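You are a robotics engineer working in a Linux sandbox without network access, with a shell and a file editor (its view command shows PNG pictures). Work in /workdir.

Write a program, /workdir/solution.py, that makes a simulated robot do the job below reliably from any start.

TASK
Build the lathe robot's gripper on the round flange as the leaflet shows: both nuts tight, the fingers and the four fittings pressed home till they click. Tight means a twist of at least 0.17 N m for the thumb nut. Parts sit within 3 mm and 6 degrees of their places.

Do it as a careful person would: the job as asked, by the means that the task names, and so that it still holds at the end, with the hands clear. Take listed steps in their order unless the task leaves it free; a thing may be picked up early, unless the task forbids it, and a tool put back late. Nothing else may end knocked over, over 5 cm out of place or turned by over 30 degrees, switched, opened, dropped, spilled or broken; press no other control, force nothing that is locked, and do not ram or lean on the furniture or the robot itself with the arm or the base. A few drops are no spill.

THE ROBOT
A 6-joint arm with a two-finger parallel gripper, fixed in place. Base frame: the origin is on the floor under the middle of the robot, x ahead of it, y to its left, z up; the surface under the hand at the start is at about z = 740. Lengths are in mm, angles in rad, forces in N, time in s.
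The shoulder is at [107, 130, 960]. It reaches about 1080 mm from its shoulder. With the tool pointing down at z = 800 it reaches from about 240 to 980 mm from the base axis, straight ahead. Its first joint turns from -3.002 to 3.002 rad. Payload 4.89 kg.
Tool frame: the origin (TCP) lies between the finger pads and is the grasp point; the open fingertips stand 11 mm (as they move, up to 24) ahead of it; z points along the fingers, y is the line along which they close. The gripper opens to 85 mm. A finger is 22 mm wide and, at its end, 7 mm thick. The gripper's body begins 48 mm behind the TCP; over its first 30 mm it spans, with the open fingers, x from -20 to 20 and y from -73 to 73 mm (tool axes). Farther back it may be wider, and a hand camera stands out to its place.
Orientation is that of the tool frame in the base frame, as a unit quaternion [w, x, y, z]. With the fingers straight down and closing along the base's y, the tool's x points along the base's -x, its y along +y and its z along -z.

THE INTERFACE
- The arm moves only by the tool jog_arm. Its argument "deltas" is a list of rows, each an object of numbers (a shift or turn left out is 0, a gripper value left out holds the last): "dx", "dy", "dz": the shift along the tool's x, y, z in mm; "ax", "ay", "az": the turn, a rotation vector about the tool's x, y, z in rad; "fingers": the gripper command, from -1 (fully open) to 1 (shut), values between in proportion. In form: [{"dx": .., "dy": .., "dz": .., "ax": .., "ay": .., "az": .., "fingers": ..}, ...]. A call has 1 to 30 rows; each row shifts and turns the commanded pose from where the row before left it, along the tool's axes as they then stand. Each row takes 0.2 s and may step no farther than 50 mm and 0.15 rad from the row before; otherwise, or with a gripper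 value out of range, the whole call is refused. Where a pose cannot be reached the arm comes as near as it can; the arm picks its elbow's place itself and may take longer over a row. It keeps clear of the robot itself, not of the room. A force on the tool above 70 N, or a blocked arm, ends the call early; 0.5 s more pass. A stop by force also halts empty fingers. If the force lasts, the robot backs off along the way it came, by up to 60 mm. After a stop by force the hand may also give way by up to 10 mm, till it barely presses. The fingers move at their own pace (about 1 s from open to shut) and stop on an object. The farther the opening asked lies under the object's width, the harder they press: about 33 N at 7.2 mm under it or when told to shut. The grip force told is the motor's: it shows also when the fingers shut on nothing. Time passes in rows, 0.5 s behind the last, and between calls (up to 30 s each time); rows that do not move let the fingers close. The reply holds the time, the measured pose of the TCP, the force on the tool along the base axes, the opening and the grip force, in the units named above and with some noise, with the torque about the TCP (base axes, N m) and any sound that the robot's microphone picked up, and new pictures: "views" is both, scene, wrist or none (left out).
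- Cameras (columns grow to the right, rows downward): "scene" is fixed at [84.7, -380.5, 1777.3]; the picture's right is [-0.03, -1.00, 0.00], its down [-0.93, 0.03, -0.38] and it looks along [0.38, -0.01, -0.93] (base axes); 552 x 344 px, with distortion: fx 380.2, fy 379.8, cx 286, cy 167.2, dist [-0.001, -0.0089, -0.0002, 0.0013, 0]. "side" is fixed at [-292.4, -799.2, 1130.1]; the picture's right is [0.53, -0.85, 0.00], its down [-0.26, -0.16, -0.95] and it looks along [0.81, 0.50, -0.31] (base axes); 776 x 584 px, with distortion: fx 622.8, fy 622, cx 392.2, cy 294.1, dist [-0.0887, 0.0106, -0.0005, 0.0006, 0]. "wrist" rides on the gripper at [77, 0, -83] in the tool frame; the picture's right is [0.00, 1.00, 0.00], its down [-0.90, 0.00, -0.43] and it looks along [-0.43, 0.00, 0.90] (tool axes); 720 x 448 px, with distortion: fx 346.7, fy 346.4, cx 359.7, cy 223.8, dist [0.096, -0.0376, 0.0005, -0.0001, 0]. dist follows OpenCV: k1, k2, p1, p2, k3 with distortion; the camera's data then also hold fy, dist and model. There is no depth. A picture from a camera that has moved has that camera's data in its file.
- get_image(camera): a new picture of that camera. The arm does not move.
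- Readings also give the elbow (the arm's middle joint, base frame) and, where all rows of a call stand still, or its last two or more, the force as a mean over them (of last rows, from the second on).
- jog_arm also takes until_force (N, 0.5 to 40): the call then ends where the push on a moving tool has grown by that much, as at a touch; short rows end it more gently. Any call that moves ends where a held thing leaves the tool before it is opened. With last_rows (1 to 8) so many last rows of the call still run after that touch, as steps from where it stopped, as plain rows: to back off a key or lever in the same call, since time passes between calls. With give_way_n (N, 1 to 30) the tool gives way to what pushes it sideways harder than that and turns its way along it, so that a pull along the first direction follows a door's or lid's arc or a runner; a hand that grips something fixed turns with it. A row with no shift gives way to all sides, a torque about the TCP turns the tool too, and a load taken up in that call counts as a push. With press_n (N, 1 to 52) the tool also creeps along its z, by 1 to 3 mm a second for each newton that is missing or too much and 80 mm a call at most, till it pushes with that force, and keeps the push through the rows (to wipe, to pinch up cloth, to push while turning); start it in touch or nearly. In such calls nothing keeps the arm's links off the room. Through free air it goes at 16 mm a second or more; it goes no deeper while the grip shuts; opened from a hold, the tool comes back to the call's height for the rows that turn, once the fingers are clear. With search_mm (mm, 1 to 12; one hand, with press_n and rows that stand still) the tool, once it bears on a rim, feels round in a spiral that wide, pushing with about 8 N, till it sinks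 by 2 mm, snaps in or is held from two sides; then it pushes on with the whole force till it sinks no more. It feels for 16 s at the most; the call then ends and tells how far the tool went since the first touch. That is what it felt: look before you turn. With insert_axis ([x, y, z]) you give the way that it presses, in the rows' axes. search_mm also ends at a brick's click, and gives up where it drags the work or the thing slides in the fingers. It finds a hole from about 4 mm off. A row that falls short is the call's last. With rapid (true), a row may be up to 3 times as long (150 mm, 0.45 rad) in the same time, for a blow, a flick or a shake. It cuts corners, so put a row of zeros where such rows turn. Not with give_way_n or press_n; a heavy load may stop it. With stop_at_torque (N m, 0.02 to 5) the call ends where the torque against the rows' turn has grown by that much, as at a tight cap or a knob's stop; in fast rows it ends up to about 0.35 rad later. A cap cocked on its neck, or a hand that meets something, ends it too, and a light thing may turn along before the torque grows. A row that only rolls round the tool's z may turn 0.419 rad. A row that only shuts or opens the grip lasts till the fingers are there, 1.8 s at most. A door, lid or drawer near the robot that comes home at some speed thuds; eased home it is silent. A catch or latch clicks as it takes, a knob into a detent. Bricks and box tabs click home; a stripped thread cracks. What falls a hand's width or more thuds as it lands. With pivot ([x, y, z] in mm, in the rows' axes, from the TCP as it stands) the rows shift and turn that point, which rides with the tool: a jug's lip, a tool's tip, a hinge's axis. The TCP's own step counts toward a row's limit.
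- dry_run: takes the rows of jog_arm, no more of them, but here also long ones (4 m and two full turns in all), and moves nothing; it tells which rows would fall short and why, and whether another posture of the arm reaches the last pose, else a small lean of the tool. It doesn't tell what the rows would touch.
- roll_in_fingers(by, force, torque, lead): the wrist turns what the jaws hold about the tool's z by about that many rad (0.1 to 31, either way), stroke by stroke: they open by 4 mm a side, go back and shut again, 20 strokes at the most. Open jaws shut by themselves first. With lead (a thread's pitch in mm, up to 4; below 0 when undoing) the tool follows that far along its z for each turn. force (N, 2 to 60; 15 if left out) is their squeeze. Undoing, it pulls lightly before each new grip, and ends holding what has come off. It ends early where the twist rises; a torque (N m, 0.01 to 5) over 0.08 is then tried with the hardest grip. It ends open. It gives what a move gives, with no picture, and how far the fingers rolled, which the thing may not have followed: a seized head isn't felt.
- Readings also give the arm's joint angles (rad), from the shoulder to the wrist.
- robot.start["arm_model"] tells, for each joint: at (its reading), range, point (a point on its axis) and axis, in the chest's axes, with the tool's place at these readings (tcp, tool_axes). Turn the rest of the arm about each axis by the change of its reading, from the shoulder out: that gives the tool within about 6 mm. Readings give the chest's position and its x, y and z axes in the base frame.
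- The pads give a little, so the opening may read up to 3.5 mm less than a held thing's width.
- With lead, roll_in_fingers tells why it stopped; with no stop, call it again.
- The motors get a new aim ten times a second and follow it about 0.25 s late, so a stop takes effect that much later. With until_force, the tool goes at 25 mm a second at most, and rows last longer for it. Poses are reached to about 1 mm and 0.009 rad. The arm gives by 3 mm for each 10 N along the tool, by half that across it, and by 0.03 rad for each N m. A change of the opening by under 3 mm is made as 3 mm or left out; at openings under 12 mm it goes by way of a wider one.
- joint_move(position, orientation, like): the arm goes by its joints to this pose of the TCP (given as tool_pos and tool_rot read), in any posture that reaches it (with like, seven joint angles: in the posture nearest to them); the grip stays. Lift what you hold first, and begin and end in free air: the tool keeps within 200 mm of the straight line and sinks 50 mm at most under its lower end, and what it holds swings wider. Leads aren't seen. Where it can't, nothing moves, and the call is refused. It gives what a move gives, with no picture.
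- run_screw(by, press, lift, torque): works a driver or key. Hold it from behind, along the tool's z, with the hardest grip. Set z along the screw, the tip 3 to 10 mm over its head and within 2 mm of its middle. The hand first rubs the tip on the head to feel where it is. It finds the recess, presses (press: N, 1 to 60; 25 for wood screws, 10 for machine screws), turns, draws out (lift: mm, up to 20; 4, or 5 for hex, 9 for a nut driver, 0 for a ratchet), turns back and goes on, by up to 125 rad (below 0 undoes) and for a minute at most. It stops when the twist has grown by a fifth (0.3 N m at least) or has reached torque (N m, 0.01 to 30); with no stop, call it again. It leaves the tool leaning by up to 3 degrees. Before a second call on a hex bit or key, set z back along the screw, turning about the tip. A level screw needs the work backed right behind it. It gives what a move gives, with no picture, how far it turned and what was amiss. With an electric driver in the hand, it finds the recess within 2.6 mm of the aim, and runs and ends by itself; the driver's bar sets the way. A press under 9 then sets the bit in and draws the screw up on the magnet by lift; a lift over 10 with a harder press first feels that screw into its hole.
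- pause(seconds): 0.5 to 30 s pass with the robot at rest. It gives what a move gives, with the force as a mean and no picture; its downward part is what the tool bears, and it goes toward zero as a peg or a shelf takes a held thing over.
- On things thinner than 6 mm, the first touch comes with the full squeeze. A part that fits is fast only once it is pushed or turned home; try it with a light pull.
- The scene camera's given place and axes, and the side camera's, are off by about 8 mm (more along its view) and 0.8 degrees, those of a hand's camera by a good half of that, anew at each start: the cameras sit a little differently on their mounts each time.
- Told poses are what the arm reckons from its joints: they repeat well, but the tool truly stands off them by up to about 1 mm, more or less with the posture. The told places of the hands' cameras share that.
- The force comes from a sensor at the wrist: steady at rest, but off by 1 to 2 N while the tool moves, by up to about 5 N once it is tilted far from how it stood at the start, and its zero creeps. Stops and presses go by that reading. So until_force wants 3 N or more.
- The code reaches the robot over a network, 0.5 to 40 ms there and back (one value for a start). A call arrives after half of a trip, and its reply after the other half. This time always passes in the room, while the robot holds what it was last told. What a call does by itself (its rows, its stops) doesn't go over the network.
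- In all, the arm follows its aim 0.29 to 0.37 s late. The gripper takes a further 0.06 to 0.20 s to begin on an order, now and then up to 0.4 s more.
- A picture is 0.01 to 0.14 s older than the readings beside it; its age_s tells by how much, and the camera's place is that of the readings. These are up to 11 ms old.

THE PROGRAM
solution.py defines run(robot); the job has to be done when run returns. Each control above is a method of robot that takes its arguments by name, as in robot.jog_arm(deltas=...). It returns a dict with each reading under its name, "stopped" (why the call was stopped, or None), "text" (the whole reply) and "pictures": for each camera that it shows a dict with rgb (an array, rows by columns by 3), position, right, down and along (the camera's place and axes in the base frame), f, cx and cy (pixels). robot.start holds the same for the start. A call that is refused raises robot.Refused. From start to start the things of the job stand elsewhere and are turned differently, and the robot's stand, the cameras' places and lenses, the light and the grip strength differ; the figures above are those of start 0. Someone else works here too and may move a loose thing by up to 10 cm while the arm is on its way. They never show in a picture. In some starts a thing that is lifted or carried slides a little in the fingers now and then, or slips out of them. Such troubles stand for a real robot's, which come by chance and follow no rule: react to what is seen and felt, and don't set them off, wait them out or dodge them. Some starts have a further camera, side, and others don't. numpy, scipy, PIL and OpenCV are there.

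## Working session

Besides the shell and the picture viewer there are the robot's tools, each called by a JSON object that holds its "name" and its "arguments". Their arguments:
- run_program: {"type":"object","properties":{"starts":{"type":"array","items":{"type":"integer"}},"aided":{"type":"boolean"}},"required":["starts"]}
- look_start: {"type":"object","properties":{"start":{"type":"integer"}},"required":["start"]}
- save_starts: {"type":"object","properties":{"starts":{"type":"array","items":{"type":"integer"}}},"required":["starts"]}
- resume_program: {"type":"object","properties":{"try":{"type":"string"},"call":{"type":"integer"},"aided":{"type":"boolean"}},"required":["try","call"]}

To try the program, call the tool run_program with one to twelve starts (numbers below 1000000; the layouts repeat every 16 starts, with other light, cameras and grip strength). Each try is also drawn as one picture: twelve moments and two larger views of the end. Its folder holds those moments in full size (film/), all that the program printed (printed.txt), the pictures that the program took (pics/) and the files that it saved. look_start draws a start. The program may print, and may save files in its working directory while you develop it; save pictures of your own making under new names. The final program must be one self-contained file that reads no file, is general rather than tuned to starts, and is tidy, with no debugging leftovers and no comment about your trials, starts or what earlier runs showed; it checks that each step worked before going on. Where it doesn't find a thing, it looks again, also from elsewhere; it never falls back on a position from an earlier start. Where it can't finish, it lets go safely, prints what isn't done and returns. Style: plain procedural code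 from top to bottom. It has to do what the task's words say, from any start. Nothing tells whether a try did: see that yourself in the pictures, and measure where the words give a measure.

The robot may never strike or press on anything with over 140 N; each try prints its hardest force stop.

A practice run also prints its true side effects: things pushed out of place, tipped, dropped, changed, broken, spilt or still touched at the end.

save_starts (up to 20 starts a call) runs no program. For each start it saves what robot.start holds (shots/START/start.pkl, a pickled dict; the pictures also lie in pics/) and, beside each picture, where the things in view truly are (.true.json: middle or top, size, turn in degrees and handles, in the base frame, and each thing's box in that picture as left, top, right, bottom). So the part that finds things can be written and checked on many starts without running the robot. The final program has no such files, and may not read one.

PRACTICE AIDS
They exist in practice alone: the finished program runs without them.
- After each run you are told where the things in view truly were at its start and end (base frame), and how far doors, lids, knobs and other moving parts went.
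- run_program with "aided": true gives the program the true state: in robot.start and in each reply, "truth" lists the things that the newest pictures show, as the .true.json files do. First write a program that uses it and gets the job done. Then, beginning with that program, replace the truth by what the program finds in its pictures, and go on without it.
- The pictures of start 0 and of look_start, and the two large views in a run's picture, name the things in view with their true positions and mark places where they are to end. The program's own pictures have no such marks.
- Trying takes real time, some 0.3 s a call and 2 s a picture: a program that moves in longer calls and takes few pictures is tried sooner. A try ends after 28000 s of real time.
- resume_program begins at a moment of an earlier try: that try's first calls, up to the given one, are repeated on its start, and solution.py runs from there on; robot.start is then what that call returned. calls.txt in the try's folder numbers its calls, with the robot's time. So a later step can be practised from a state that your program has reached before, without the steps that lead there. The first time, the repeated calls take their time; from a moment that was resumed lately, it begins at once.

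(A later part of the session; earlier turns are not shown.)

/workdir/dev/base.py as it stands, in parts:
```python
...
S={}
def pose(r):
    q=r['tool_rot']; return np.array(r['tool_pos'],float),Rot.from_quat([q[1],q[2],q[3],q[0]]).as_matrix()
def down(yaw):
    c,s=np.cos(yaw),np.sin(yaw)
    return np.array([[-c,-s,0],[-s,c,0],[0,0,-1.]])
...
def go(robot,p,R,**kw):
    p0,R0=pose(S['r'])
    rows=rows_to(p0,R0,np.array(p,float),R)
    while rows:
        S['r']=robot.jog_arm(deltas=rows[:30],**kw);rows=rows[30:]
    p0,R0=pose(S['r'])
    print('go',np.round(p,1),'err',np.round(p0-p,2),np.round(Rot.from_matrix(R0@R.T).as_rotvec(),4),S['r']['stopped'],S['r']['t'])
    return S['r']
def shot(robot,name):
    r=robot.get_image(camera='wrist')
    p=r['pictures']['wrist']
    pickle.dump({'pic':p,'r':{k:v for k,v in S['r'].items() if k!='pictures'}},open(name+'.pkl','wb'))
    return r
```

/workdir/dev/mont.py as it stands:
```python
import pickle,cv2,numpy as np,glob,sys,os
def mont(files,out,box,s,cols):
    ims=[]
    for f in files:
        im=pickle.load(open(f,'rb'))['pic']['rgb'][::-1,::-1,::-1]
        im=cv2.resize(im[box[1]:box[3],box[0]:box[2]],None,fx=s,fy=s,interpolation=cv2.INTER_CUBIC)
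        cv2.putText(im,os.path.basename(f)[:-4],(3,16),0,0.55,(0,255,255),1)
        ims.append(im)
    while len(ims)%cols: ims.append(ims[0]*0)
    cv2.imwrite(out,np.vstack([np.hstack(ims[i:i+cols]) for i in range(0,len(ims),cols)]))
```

View /workdir/dev/m1.png

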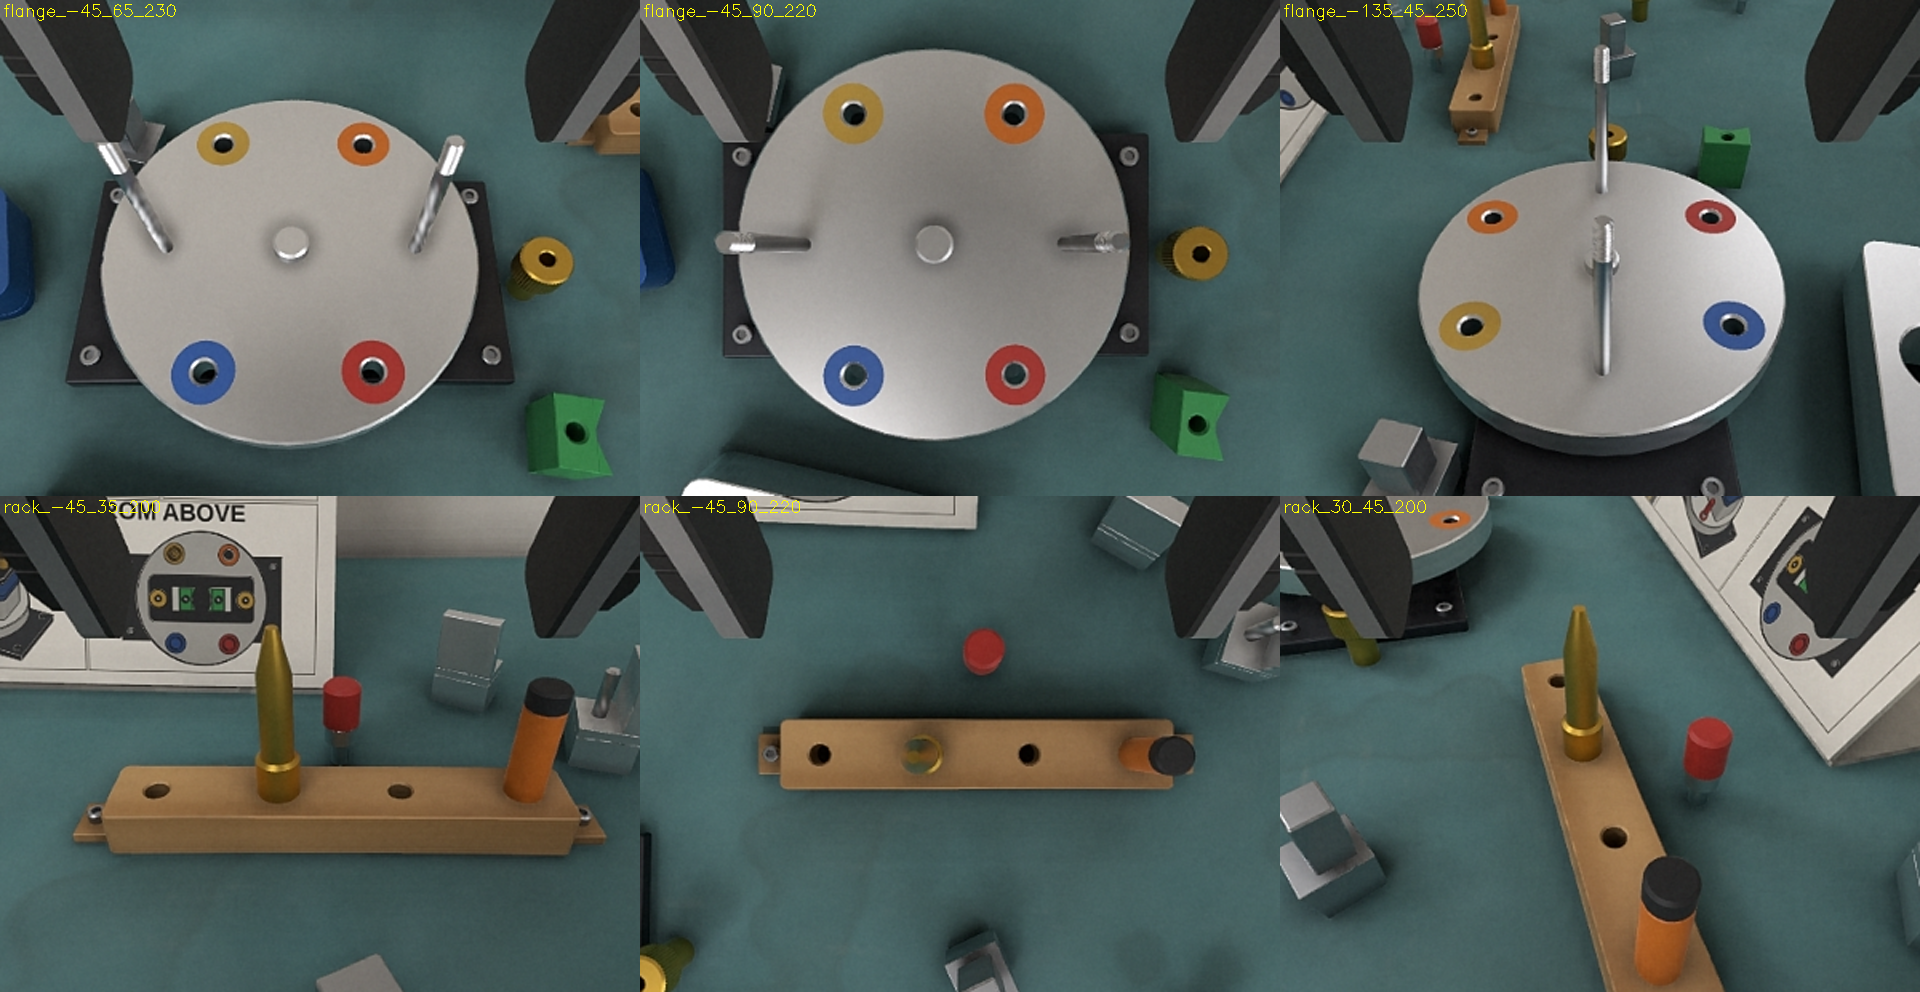

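View /workdir/dev/m2.png

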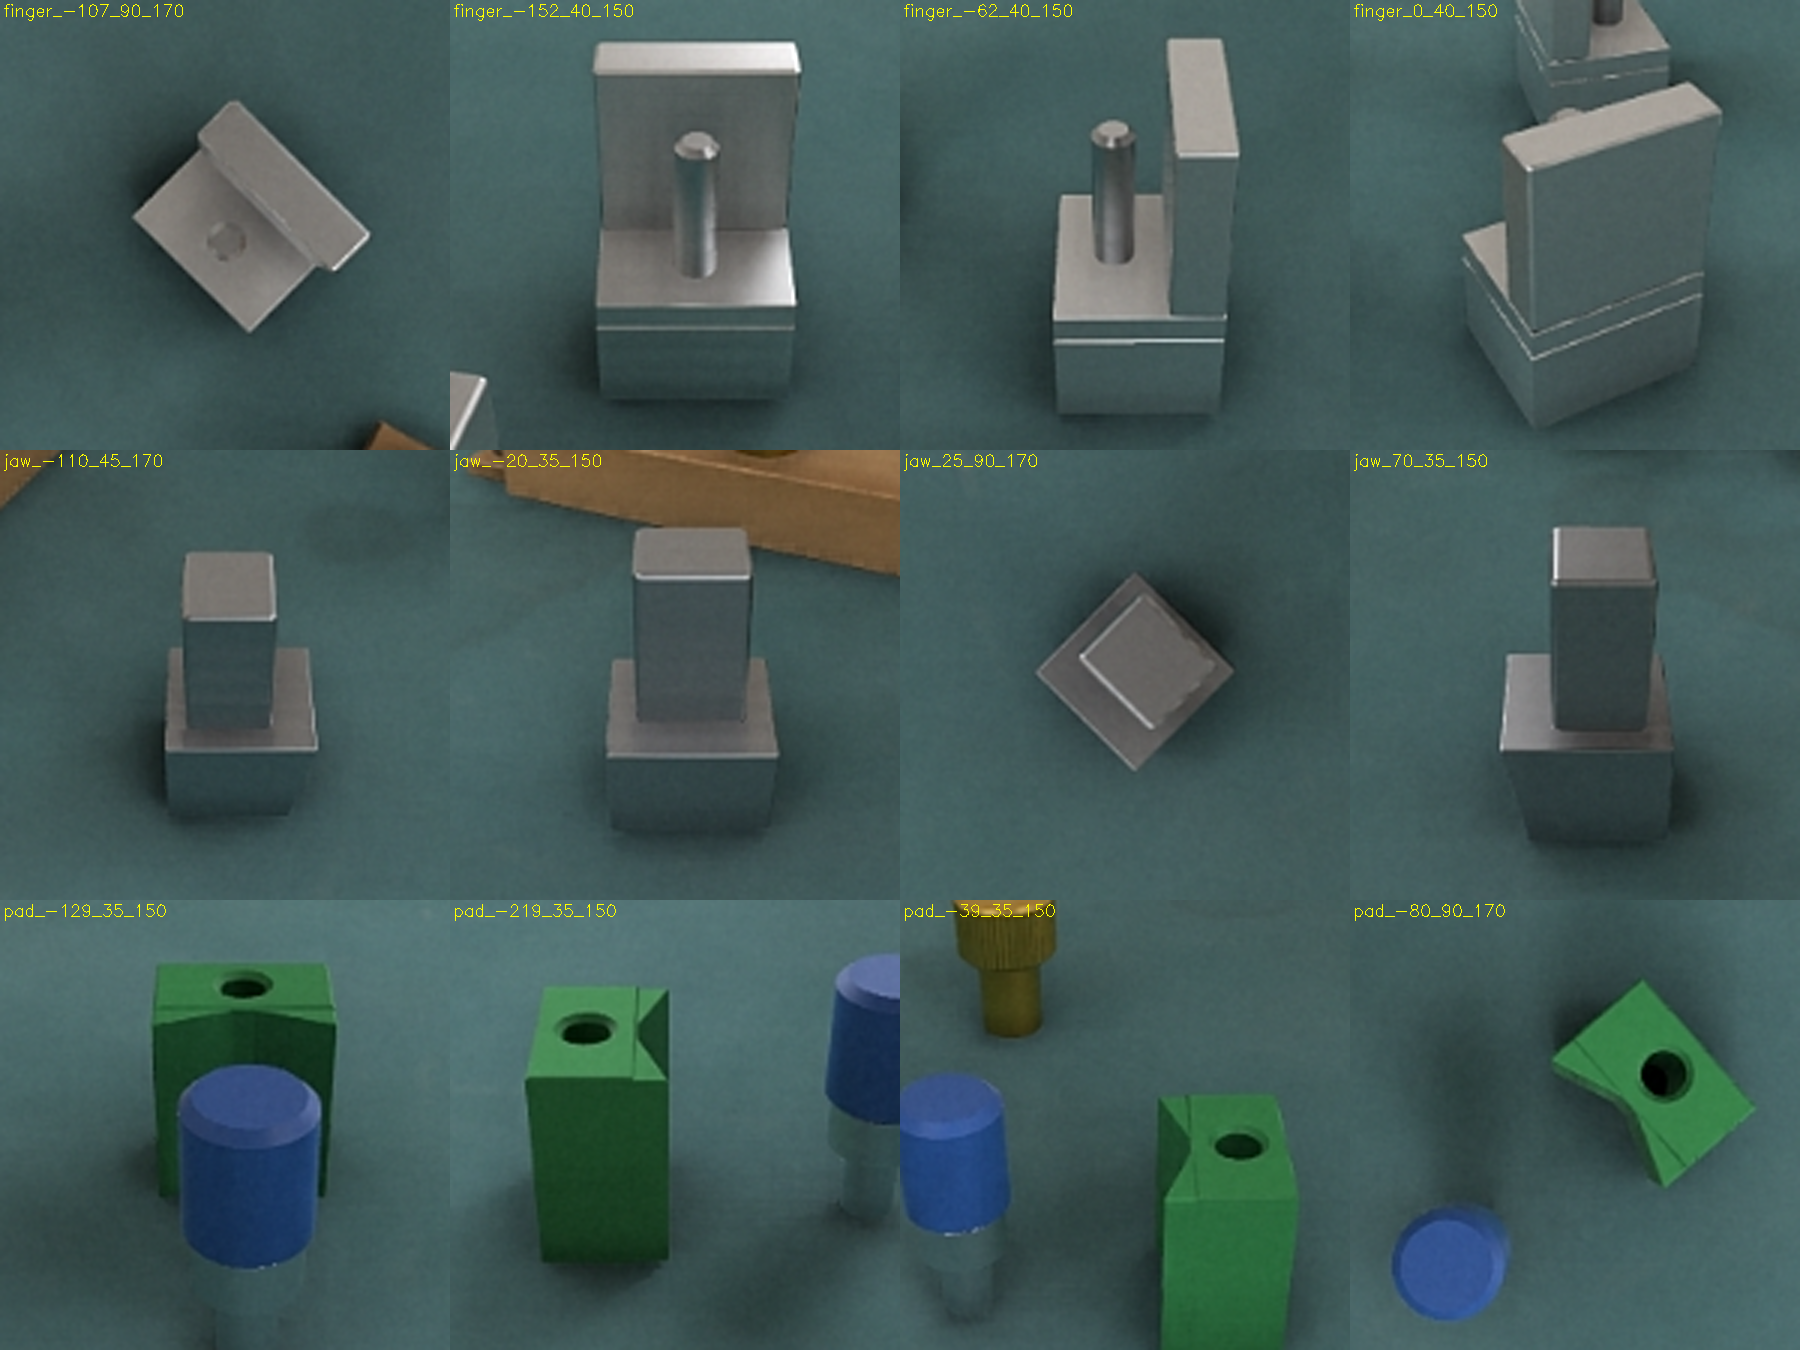

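```bash
cd /workdir/dev; python3 -c "
from mont import *
D='../runs/004_start0/'
mont(sorted(glob.glob(D+'housing*'))+sorted(glob.glob(D+'cover*'))+sorted(glob.glob(D+'guide*'))[1:],'m1.png',(190,110,530,330),1.8,3)
mont(sorted(glob.glob(D+'nut*'))+sorted(glob.glob(D+'spring*')),'m2.png',(300,164,420,284),3.5,4)
mont(sorted(glob.glob(D+'piston*')),'m3.png',(240,130,520,320),2.2,3)
a=cv2.imread('m2.png');b=cv2.imread('m3.png')
cv2.imwrite('m2.png',np.vstack([np.pad(a,((0,0),(0,b.shape[1]-a.shape[1]),(0,0))),b]))
"
```

```text
(no output)
```

View /workdir/dev/m1.png

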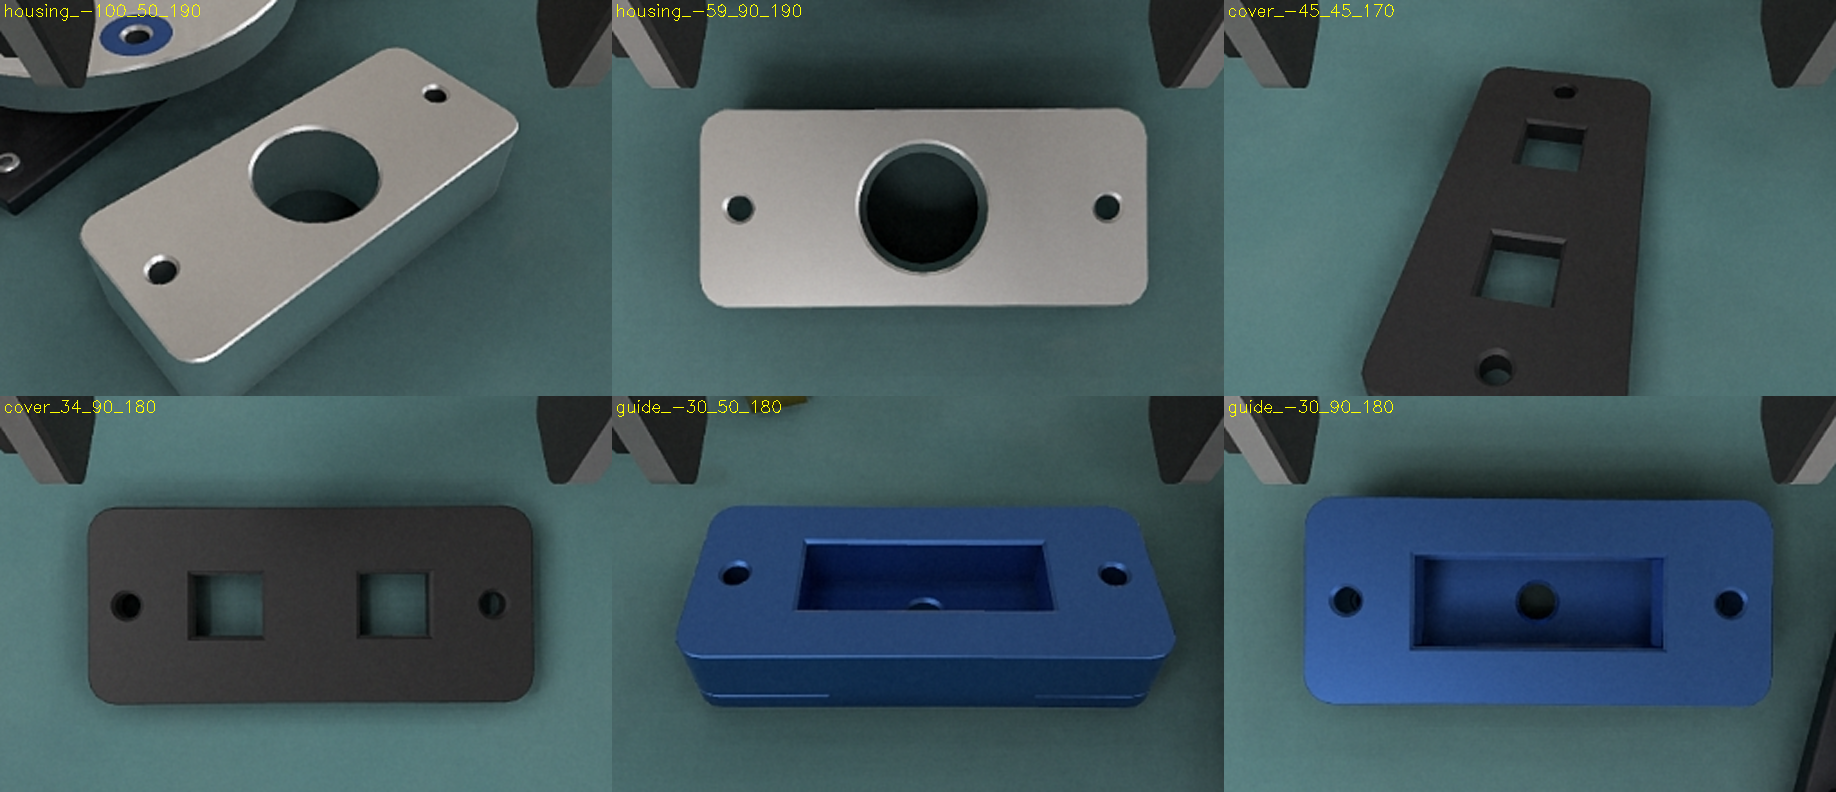

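View /workdir/dev/m2.png

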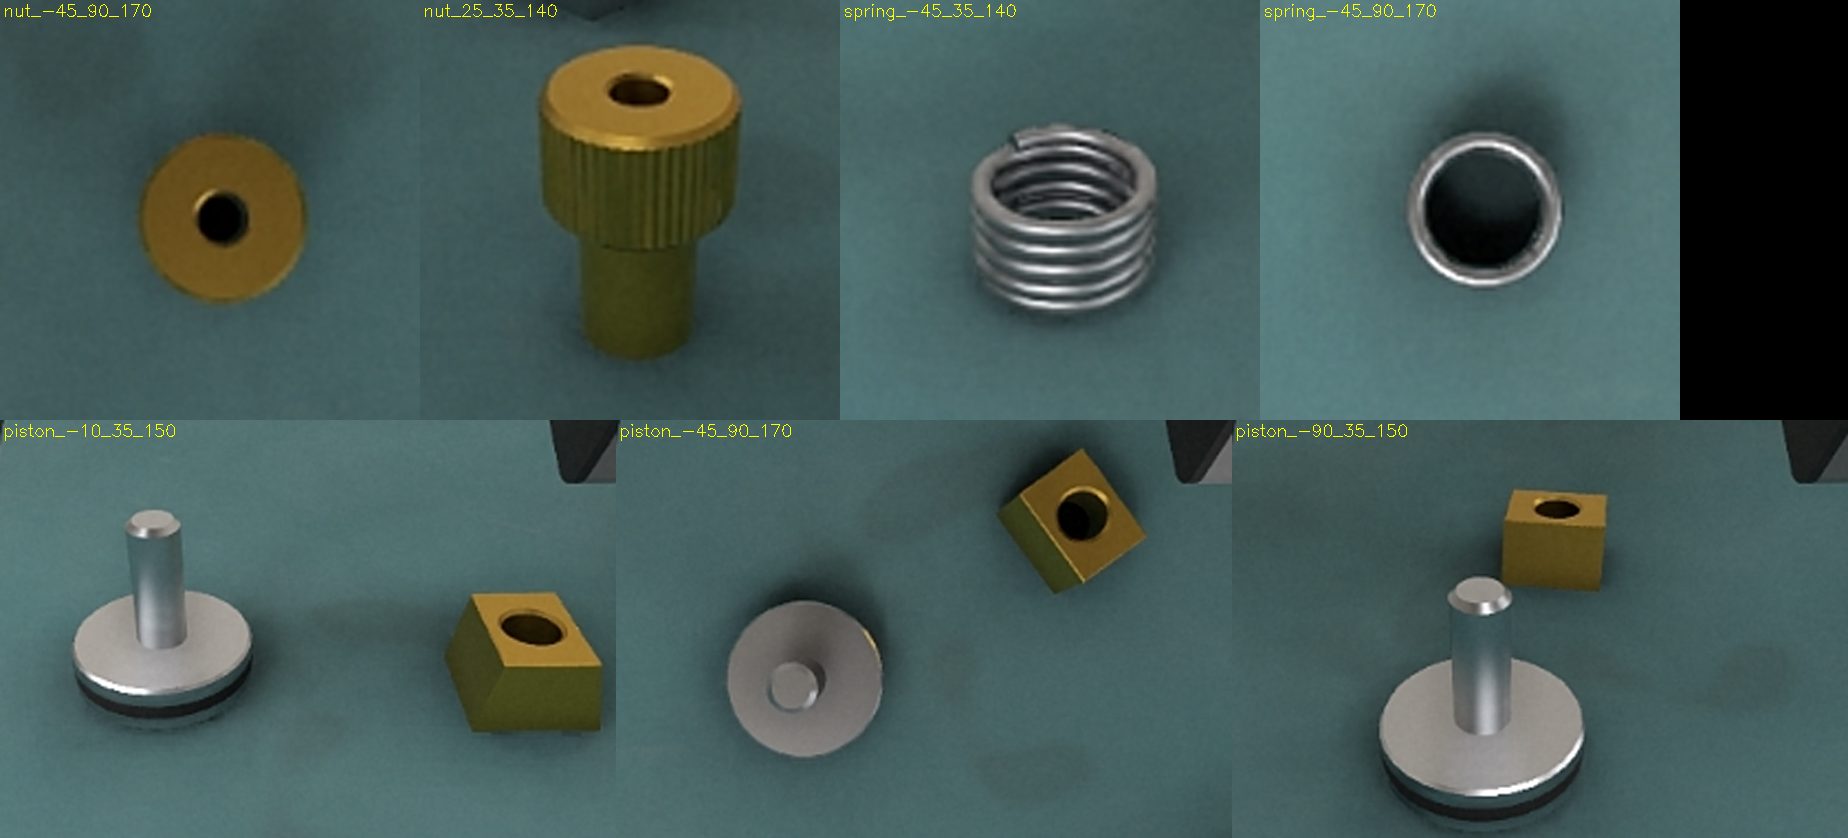

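```bash
cd /workdir; cat dev/base.py > solution.py; cat >> solution.py <<'E'
def run(robot):
    S['r']=robot.start
    R=down(-np.pi/4)
    P=np.array([230,-430,800.])
    go(robot,P+[0,0,150],R)
    for i in range(5): go(robot,P,R)
    def show(tag,r):
        S['r']=r
        p,Rm=pose(r)
        print(tag,r['t'],np.round(R.T@(p-P),2),np.round(Rot.from_matrix(R.T@Rm).as_rotvec()*1000,1),r['wrist_force'],r.get('mean force'),r['torque'],r['grip_width'],r['grip_force'],r['stopped'])
    for i in range(3): show('still',robot.jog_arm(deltas=[{}]))
    for d in (0.2,0.2,0.2,0.2,0.2,-0.2,-0.2,-0.2,-0.2,-0.2,1,1,-1,-1,5,-5): show('dx%g'%d,robot.jog_arm(deltas=[{'dx':d}]))
    for d in (0.2,0.2,0.2,0.2,-0.2,-0.2,-0.2,-0.2,1,-1): show('dy%g'%d,robot.jog_arm(deltas=[{'dy':d}]))
    for d in (2,2,2,2,-2,-2,-2,-2): show('dz%g'%d,robot.jog_arm(deltas=[{'dz':d}]))
    for d in (.003,.003,.003,-.003,-.003,-.003): show('az%g'%d,robot.jog_arm(deltas=[{'az':d}]))
    for f in (-1,-0.6,-0.3,0,0.3,0.5,0.7,0.9):
        show('grip%g'%f,robot.jog_arm(deltas=[{'fingers':f}]))
        go(robot,P-[0,0,28],R)
        shot(robot,'grip%g'%f)
        show('touch',robot.jog_arm(deltas=[{'dz':1}]*28,until_force=4))
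        if f==0: print(S['r']['text'],S['r'].keys())
        show('pause',robot.pause(seconds=0.5))
        show('more',robot.jog_arm(deltas=[{'dz':2},{},{},{}]))
        go(robot,P,R)
E
```

```text
(no output)
```

{"name": "run_program", "arguments": {"starts": [0]}}

```text
start 0: the program ran to its end; ended at 112 s after 105 calls; force stops 0; side effects: none; picture: runs/005_start0/film.png
truly, at the start (base frame, mm): coil spring middle [528.0, -80.0, 747.0], turned -7.0 degrees; cylinder housing middle [425.0, -221.0, 755.0], turned -149.0 degrees; piston middle [775.0, -152.0, 758.0], turned -176.0 degrees; jaw guide middle [615.0, -212.0, 752.0], turned 60.0 degrees; brass wedge middle [757.0, -222.0, 748.0], turned 81.0 degrees; cover plate middle [652.0, 4.0, 744.0], turned -56.0 degrees; sliding jaw middle [592.0, -337.0, 761.0], turned 31.0 degrees; grip pad middle [361.0, -371.0, 756.0], turned 38.0 degrees; sliding jaw middle [309.0, -510.0, 761.0], turned -20.0 degrees; grip pad middle [127.0, -534.0, 756.0], turned -129.0 degrees; gripper finger middle [400.0, -697.0, 764.0], turned 105.0 degrees; thumb nut middle [409.0, -419.0, 756.0], turned 38.0 degrees; gripper finger middle [330.0, -695.0, 764.0], turned -152.0 degrees; thumb nut middle [224.0, -561.0, 756.0], turned -13.0 degrees; red air valve middle [407.0, -607.0, 760.0], turned -120.0 degrees; brass nozzle middle [394.0, -560.0, 784.0], turned -135.0 degrees
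truly, at the end (base frame, mm): coil spring middle [528.0, -80.0, 747.0], turned -7.0 degrees; cylinder housing middle [425.0, -221.0, 755.0], turned -149.0 degrees; piston middle [775.0, -152.0, 758.0], turned -176.0 degrees; jaw guide middle [615.0, -212.0, 752.0], turned 60.0 degrees; brass wedge middle [757.0, -222.0, 748.0], turned 81.0 degrees; cover plate middle [652.0, 4.0, 744.0], turned -56.0 degrees; sliding jaw middle [592.0, -337.0, 761.0], turned 31.0 degrees; grip pad middle [361.0, -371.0, 756.0], turned 38.0 degrees; sliding jaw middle [309.0, -510.0, 761.0], turned -20.0 degrees; grip pad middle [127.0, -534.0, 756.0], turned -129.0 degrees; gripper finger middle [400.0, -697.0, 764.0], turned 105.0 degrees; thumb nut middle [409.0, -419.0, 756.0], turned 38.0 degrees; gripper finger middle [330.0, -695.0, 764.0], turned -152.0 degrees; thumb nut middle [224.0, -561.0, 756.0], turned -13.0 degrees; red air valve middle [407.0, -607.0, 760.0], turned -120.0 degrees; brass nozzle middle [394.0, -560.0, 784.0], turned -135.0 degrees
61, 1.25] [0.11, 0.02, 0.02] 30.4 0.0 None
more 87.5 [-0.35  0.07 36.9 ] [0.  0.  0.5] [-0.5, 0.7, 6.5] [-0.51, 0.58, 6.47] [0.11, 0.0, 0.07] 30.4 0.0 None
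go [ 230. -430.  800.] err [ 0.7  0.  -1.5] [-0.0026 -0.0011 -0.0023] None 88.3
grip0.5 89.5 [-0.57  0.42  1.7 ] [ 1.1 -2.6  2.3] [0.5, -0.1, -0.7] [0.41, -0.03, -0.59] [0.01, 0.1, 0.0] 21.2 0.0 None
go [ 230. -430.  772.] err [-0.6 -0.3 -0.5] [ 0.0018 -0.0008 -0.0005] None 90.3
touch 93.1 [ 0.28 -0.85 36.4 ] [-1.8  0.8  0.5] [0.0, -0.4, 0.8] None [0.05, 0.01, 0.03] 21.2 0.0 stopped in row 11: the force on the tool changed by as much as was asked; the commanded pose now lies on the row's line, as far along as the tool got
pause 94.1 [ 0.28 -0.85 36.4 ] [-1.8  0.8  0.5] [0.1, -0.4, 0.9] [0.06, -0.42, 0.83] [0.04, 0.02, 0.02] 21.2 0.0 None
more 95.5 [ 0.21 -0.92 36.5 ] [0.8 1.8 0.5] [0.0, 0.9, 6.0] [-0.08, 0.92, 6.0] [0.06, 0.04, 0.02] 21.2 0.1 None
go [ 230. -430.  800.] err [ 0.3  1.2 -2. ] [ 0.0018 -0.0008 -0.0005] None 96.3
grip0.7 97.3 [0.64 0.92 2.  ] [-1.8  0.8  0.5] [0.3, 0.9, 0.1] [0.32, 0.96, -0.02] [-0.14, 0.06, 0.01] 12.4 0.0 None
go [ 230. -430.  772.] err [ 0.3 -0.5  0.1] [ 0.0026  0.0011 -0.0005] None 98.2
touch 100.9 [-0.92 -0.49 36.  ] [-1.8  0.8  0.5] [0.2, -0.1, -0.1] None [0.0, 0.07, 0.01] 12.4 0.1 stopped in row 11: the force on the tool changed by as much as was asked; the commanded pose now lies on the row's line, as far along as the tool got
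pause 101.9 [-0.92 -0.49 36.  ] [-1.8  0.8  0.5] [0.3, 0.0, -0.4] [0.36, -0.04, -0.22] [-0.02, 0.07, 0.02] 12.4 0.0 None
more 103.3 [-0.92 -0.49 36.1 ] [-1.8  0.8  0.5] [0.2, 1.3, 5.0] [0.2, 1.3, 4.94] [0.01, 0.08, 0.01] 12.4 0.0 None
go [ 230. -430.  800.] err [ 0.1  0.3 -2.1] [0.     0.     0.0077] None 104.2
grip0.9 105.2 [0.07 0.21 2.1 ] [ 0.   0.  -7.7] [0.4, 0.5, -0.3] [0.29, 0.42, -0.25] [-0.08, 0.08, 0.0] 4.8 0.0 None
go [ 230. -430.  772.] err [0.2 0.  0.4] [ 0.      0.     -0.0005] None 106.0
touch 108.7 [-0.28 -0.14 35.9 ] [0.  0.  0.5] [0.2, 0.0, 0.6] None [-0.02, 0.05, 0.03] 4.8 0.1 stopped in row 11: the force on the tool changed by as much as was asked; the commanded pose now lies on the row's line, as far along as the tool got
pause 109.7 [-0.28 -0.14 35.9 ] [0.  0.  0.5] [0.1, 0.2, 0.7] [0.1, 0.16, 0.85] [-0.04, 0.03, 0.03] 4.8 0.0 None
more 111.2 [-0.21 -0.21 36.  ] [0.  0.  0.5] [0.0, 1.5, 6.1] [-0.03, 1.38, 6.09] [0.02, 0.06, 0.02] 4.8 0.1 None
go [ 230. -430.  800.] err [ 0.   0.9 -1.7] [-0.0026 -0.0011 -0.0005] None 112.0
```

```bash
cd /workdir; head -75 runs/005_start0/printed.txt | cut -c1-150
```

```text
go [ 230. -430.  950.] err [ 0.2  0.  -0.3] [-0.0008 -0.0018 -0.0023] None 3.1
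go [ 230. -430.  800.] err [-0.1  0.8  0.1] [-0.0018  0.0008  0.004 ] None 4.8
go [ 230. -430.  800.] err [-0.2 -0.3  0.2] [ 0.0026  0.0011 -0.0023] None 5.6
go [ 230. -430.  800.] err [-0.2 -0.4  0.2] [ 0.0026  0.0011 -0.0023] None 6.4
go [ 230. -430.  800.] err [ 1.1 -0.4 -0.8] [ 0.0008  0.0018 -0.0023] None 7.2
go [ 230. -430.  800.] err [-0.3 -0.3  0.2] [0.0008 0.0018 0.0058] None 8.0
still 8.8 [ 0.   -0.42 -0.2 ] [ 0.8  1.8 -5.8] [-0.2, -0.3, 0.2] [-0.04, -0.2, 0.32] [0.04, -0.01, 0.02] 85.2 0.0 None
still 9.7 [ 0.   -0.42 -0.2 ] [ 0.8  1.8 -5.8] [-0.2, -0.1, 0.4] [-0.07, -0.19, 0.33] [0.01, -0.01, 0.02] 85.2 0.0 None
still 10.5 [-0.07 -0.49 -0.2 ] [ 0.8  1.8 -5.8] [0.0, -0.3, 0.3] [-0.04, -0.17, 0.3] [0.04, 0.01, 0.02] 85.2 0.1 None
dx0.2 11.3 [ 1.34 -0.35 -0.2 ] [ 1.8 -0.8 -5.8] [-0.6, -0.5, 0.5] None [0.08, -0.08, 0.01] 85.2 0.1 None
dx0.2 12.1 [ 1.27 -0.28 -0.2 ] [ 0.8  1.8 -5.8] [-0.5, -0.2, 0.7] None [0.04, -0.05, 0.02] 85.2 0.0 None
dx0.2 12.9 [ 1.27 -0.28 -0.2 ] [ 0.8  1.8 -5.8] [-0.5, -0.4, 0.6] None [0.06, -0.06, 0.02] 85.2 0.1 None
dx0.2 13.8 [ 1.27 -0.28 -0.2 ] [ 0.8  1.8 -5.8] [-0.5, -0.2, 0.5] None [0.04, -0.07, 0.01] 85.2 0.2 None
dx0.2 14.6 [ 1.27 -0.28 -0.2 ] [ 0.8  1.8 -5.8] [-0.7, -0.5, 0.5] None [0.07, -0.09, 0.02] 85.2 0.1 None
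dx-0.2 15.4 [ 1.27 -0.28 -0.2 ] [ 0.8  1.8 -5.8] [-0.5, -0.3, 0.5] None [0.05, -0.06, 0.02] 85.2 0.1 None
dx-0.2 16.2 [ 1.27 -0.28 -0.2 ] [ 0.8  1.8 -5.8] [-0.8, -0.5, 0.7] None [0.08, -0.09, 0.02] 85.2 0.0 None
dx-0.2 17.0 [ 1.27 -0.28 -0.2 ] [ 0.8  1.8 -5.8] [-0.6, -0.5, 0.4] None [0.08, -0.08, 0.02] 85.2 0.0 None
dx-0.2 17.9 [ 1.27 -0.28 -0.2 ] [ 0.8  1.8 -5.8] [-0.7, -0.3, 0.7] None [0.06, -0.09, 0.02] 85.2 0.2 None
dx-0.2 18.7 [ 1.27 -0.28 -0.2 ] [ 0.8  1.8 -5.8] [-0.7, -0.5, 0.6] None [0.07, -0.09, 0.02] 85.2 0.0 None
dx1 19.5 [ 1.27 -0.28 -0.2 ] [ 0.8  1.8 -5.8] [-0.4, -0.7, 0.5] None [0.11, -0.05, 0.01] 85.2 0.1 None
dx1 20.3 [ 2.69 -0.14 -0.2 ] [ 0.8  1.8 -5.8] [-0.6, -0.3, 0.5] None [0.05, -0.08, 0.0] 85.2 0.1 None
dx-1 21.1 [ 1.41 -0.14 -0.1 ] [ 0.8  1.8 -5.8] [-0.1, -0.4, 0.5] None [0.05, 0.01, 0.01] 85.2 0.1 None
dx-1 22.0 [ 1.48 -0.21 -0.1 ] [ 0.8  1.8 -5.8] [-0.1, -0.2, 0.4] None [0.04, 0.0, 0.01] 85.2 0.1 None
dx5 22.8 [ 5.73 -0.07 -0.2 ] [ 1.8 -0.8 -5.8] [0.7, -0.2, 0.4] None [0.03, 0.1, 0.01] 85.2 0.1 None
dx-5 23.6 [ 1.06 -0.21 -0.1 ] [ 0.8  1.8 -5.8] [0.2, -0.3, -0.1] None [0.04, 0.04, 0.01] 85.2 0.0 None
dy0.2 24.4 [ 0.99 -0.28 -0.1 ] [ 0.8  1.8 -5.8] [0.4, -0.3, -0.1] None [0.03, 0.08, 0.01] 85.2 0.0 None
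dy0.2 25.2 [ 0.35  0.49 -0.3 ] [ 0.8  1.8 -5.8] [-0.1, -0.3, 0.2] None [0.03, 0.0, 0.01] 85.2 0.1 None
dy0.2 26.1 [ 0.35  0.49 -0.3 ] [ 0.8  1.8 -5.8] [-0.2, -0.1, 0.3] None [0.01, -0.01, 0.02] 85.2 0.0 None
dy0.2 26.9 [ 0.35  0.49 -0.3 ] [ 0.8  1.8 -5.8] [0.1, -0.4, 0.0] None [0.05, 0.03, 0.01] 85.2 0.0 None
dy-0.2 27.7 [ 0.42  0.42 -0.3 ] [ 0.8  1.8 -5.8] [0.0, -0.4, 0.3] None [0.05, 0.01, 0.02] 85.2 0.0 None
dy-0.2 28.5 [ 0.35  0.49 -0.3 ] [ 0.8  1.8 -5.8] [0.0, -0.4, 0.1] None [0.05, 0.02, 0.01] 85.2 0.1 None
dy-0.2 29.3 [ 0.42  0.42 -0.3 ] [ 0.8  1.8 -5.8] [-0.1, -0.4, 0.1] None [0.05, 0.01, 0.01] 85.2 0.1 None
dy-0.2 30.1 [ 0.99 -0.42 -0.1 ] [ 0.8  1.8 -5.8] [-0.5, -0.2, 0.5] None [0.03, -0.05, 0.01] 85.2 0.0 None
dy1 31.0 [ 0.21  0.35 -0.1 ] [ 0.8  1.8 -5.8] [0.1, -0.3, 0.0] None [0.04, 0.02, 0.02] 85.2 0.1 None
dy-1 31.8 [ 0.21  0.35 -0.1 ] [ 0.8  1.8 -5.8] [0.0, -0.4, -0.1] None [0.04, 0.01, 0.01] 85.2 0.1 None
dz2 32.6 [ 0.92 -0.35  1.9 ] [ 0.8  1.8 -5.8] [0.1, -0.7, -0.2] None [0.09, 0.01, 0.01] 85.2 0.2 None
dz2 33.4 [ 0.85 -0.14  4.  ] [ 0.8  1.8 -5.8] [-0.3, 0.0, 0.0] None [-0.02, -0.03, 0.01] 85.2 0.0 None
dz2 34.2 [ 0.99 -0.28  6.  ] [ 0.8  1.8 -5.8] [-0.3, 0.3, 1.4] None [-0.04, -0.03, 0.03] 85.2 0.0 None
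dz2 35.1 [ 1.2  -0.21  8.1 ] [ 0.8  1.8 -5.8] [-0.2, 0.1, 0.9] None [-0.01, -0.01, 0.02] 85.2 0.1 None
dz-2 35.9 [ 0.99 -0.28  5.8 ] [ 1.8 -0.8 -5.8] [0.6, -0.1, 0.2] None [0.01, 0.1, 0.01] 85.2 0.0 None
dz-2 36.7 [ 0.99 -0.14  3.8 ] [ 0.8  1.8 -5.8] [0.6, -0.1, 0.2] None [0.0, 0.09, 0.01] 85.2 0.1 None
dz-2 37.5 [ 1.13 -0.28  1.8 ] [ 0.8  1.8 -5.8] [0.0, 0.1, 0.1] None [0.0, 0.01, -0.01] 85.2 0.0 None
dz-2 38.3 [ 1.13 -0.14 -0.1 ] [ 0.8  1.8 -5.8] [-0.1, 0.0, 0.0] None [0.0, 0.0, 0.0] 85.2 0.1 None
az0.003 39.2 [ 1.06 -0.21 -0.1 ] [ 0.8  1.8 -5.8] [0.0, -0.2, 0.0] None [0.02, 0.0, 0.0] 85.2 0.0 None
az0.003 40.0 [ 1.13 -0.28 -0.1 ] [-4.1 -4.8  0.5] [0.0, -0.5, 0.2] None [0.07, 0.01, 0.0] 85.2 0.0 None
az0.003 40.8 [ 1.13 -0.28 -0.1 ] [-4.1 -4.8  0.5] [-0.1, -0.9, -0.1] None [0.12, 0.0, 0.0] 85.2 0.1 None
az-0.003 41.6 [ 1.13 -0.28 -0.1 ] [-4.1 -4.8  0.5] [0.0, -0.6, 0.0] None [0.08, 0.0, 0.01] 85.2 0.1 None
az-0.003 42.4 [ 1.13 -0.28 -0.1 ] [-4.1 -4.8  0.5] [-0.2, -0.4, 0.1] None [0.06, -0.01, 0.0] 85.2 0.1 None
az-0.003 43.2 [ 1.13 -0.28 -0.1 ] [-4.1 -4.8 -5.8] [0.3, -1.1, 0.1] None [0.15, 0.05, 0.01] 85.2 0.0 None
grip-1 44.1 [ 1.13 -0.28 -0.1 ] [-4.1 -4.8 -5.8] [0.2, -1.2, 0.2] [0.11, -1.06, 0.15] [0.16, 0.05, 0.01] 85.2 0.1 None
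go [ 230. -430.  772.] err [ 0.1 -0.4  0.1] [-0.0018  0.0008 -0.0023] None 44.9
touch 50.4 [-0.42 -0.57 49.4 ] [4.5 0.3 2.3] [0.5, -0.1, 0.6] None [0.0, 0.09, 0.02] 85.2 0.1 stopped in row 25: the force on the tool changed by as m
pause 51.4 [-0.42 -0.57 49.4 ] [4.5 0.3 0.5] [0.5, -0.1, 0.5] [0.68, -0.11, 0.49] [0.01, 0.09, 0.02] 85.2 0.5 None
more 52.9 [-0.42 -0.57 49.6 ] [0.  0.  0.5] [0.3, 0.7, 5.0] [0.33, 0.59, 5.24] [0.13, 0.03, 0.05] 85.2 0.9 None
go [ 230. -430.  800.] err [ 0.7  0.7 -2.2] [-0.0055  0.0023 -0.0031] None 53.9
grip-0.6 54.9 [-0.    0.99  2.3 ] [ 3.7 -1.5  0.5] [0.2, -0.2, -0.1] [0.08, -0.14, -0.26] [0.02, 0.03, 0.01] 68.4 0.1 None
go [ 230. -430.  772.] err [-0.3 -0.5  0.1] [ 0.0008  0.0018 -0.0005] None 55.7
touch 60.2 [-0.07 -0.92 43.5 ] [0.8 1.8 0.5] [0.8, 0.1, 1.3] None [0.0, 0.12, 0.03] 68.4 0.1 stopped in row 20: the force on the tool changed by as mu
pause 61.2 [-0.07 -0.92 43.5 ] [2.6 1.1 0.5] [0.8, 0.1, 0.9] [0.74, -0.01, 1.12] [0.01, 0.11, 0.03] 68.4 0.6 None
more 62.6 [-0.07 -1.06 43.7 ] [0.8 1.8 0.5] [0.2, 0.8, 5.6] [0.2, 0.68, 5.72] [0.06, 0.08, 0.02] 68.8 1.4 None
go [ 230. -430.  800.] err [ 0.4  0.6 -1.7] [-0.0018  0.0008 -0.0023] None 63.5
grip-0.3 64.5 [0.07 0.64 1.7 ] [ 1.8 -0.8  2.3] [0.0, -0.1, 0.0] [0.09, -0.08, -0.08] [0.0, 0.02, 0.0] 55.2 0.0 None
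go [ 230. -430.  772.] err [ 0.6  0.3 -0.8] [ 0.0008  0.0018 -0.0005] None 65.3
touch 68.8 [-0.14  0.57 40.5 ] [0.8 1.8 0.5] [0.4, -0.2, 0.8] None [0.02, 0.08, 0.03] 55.2 0.1 stopped in row 15: the force on the tool changed by as 
pause 69.9 [-0.14  0.57 40.5 ] [0.8 1.8 0.5] [0.4, -0.1, 0.8] [0.39, -0.26, 0.76] [0.01, 0.08, 0.03] 55.2 0.0 None
more 71.3 [-0.14  0.42 40.7 ] [0.  0.  0.5] [-0.1, 0.6, 5.7] [-0.04, 0.53, 5.5] [0.08, 0.02, 0.04] 55.6 1.1 None
go [ 230. -430.  800.] err [ 0.2  0.4 -1.7] [0.     0.     0.0058] None 72.1
grip0 73.1 [0.14 0.42 1.7 ] [ 0.   0.  -5.8] [-0.1, -0.7, -0.5] [-0.29, -0.87, -0.58] [0.09, 0.01, 0.0] 42.4 0.0 None
go [ 230. -430.  772.] err [-0.5 -0.4  0. ] [ 0.      0.     -0.0005] None 74.0
touch 77.1 [ 0.21 -0.92 38.3 ] [0.  0.  0.5] [-0.8, -0.4, 0.6] None [0.06, -0.08, 0.03] 42.4 0.1 stopped in row 13: the force on the tool changed by a
t: 77.1
tool_pos: [229.2, -430.5, 761.7]
tool_rot: [0.0, 0.383, 0.924, 0.0]
wrist_force: [-0.8, -0.4, 0.6]
torque: [0.06, -0.08, 0.03]
```

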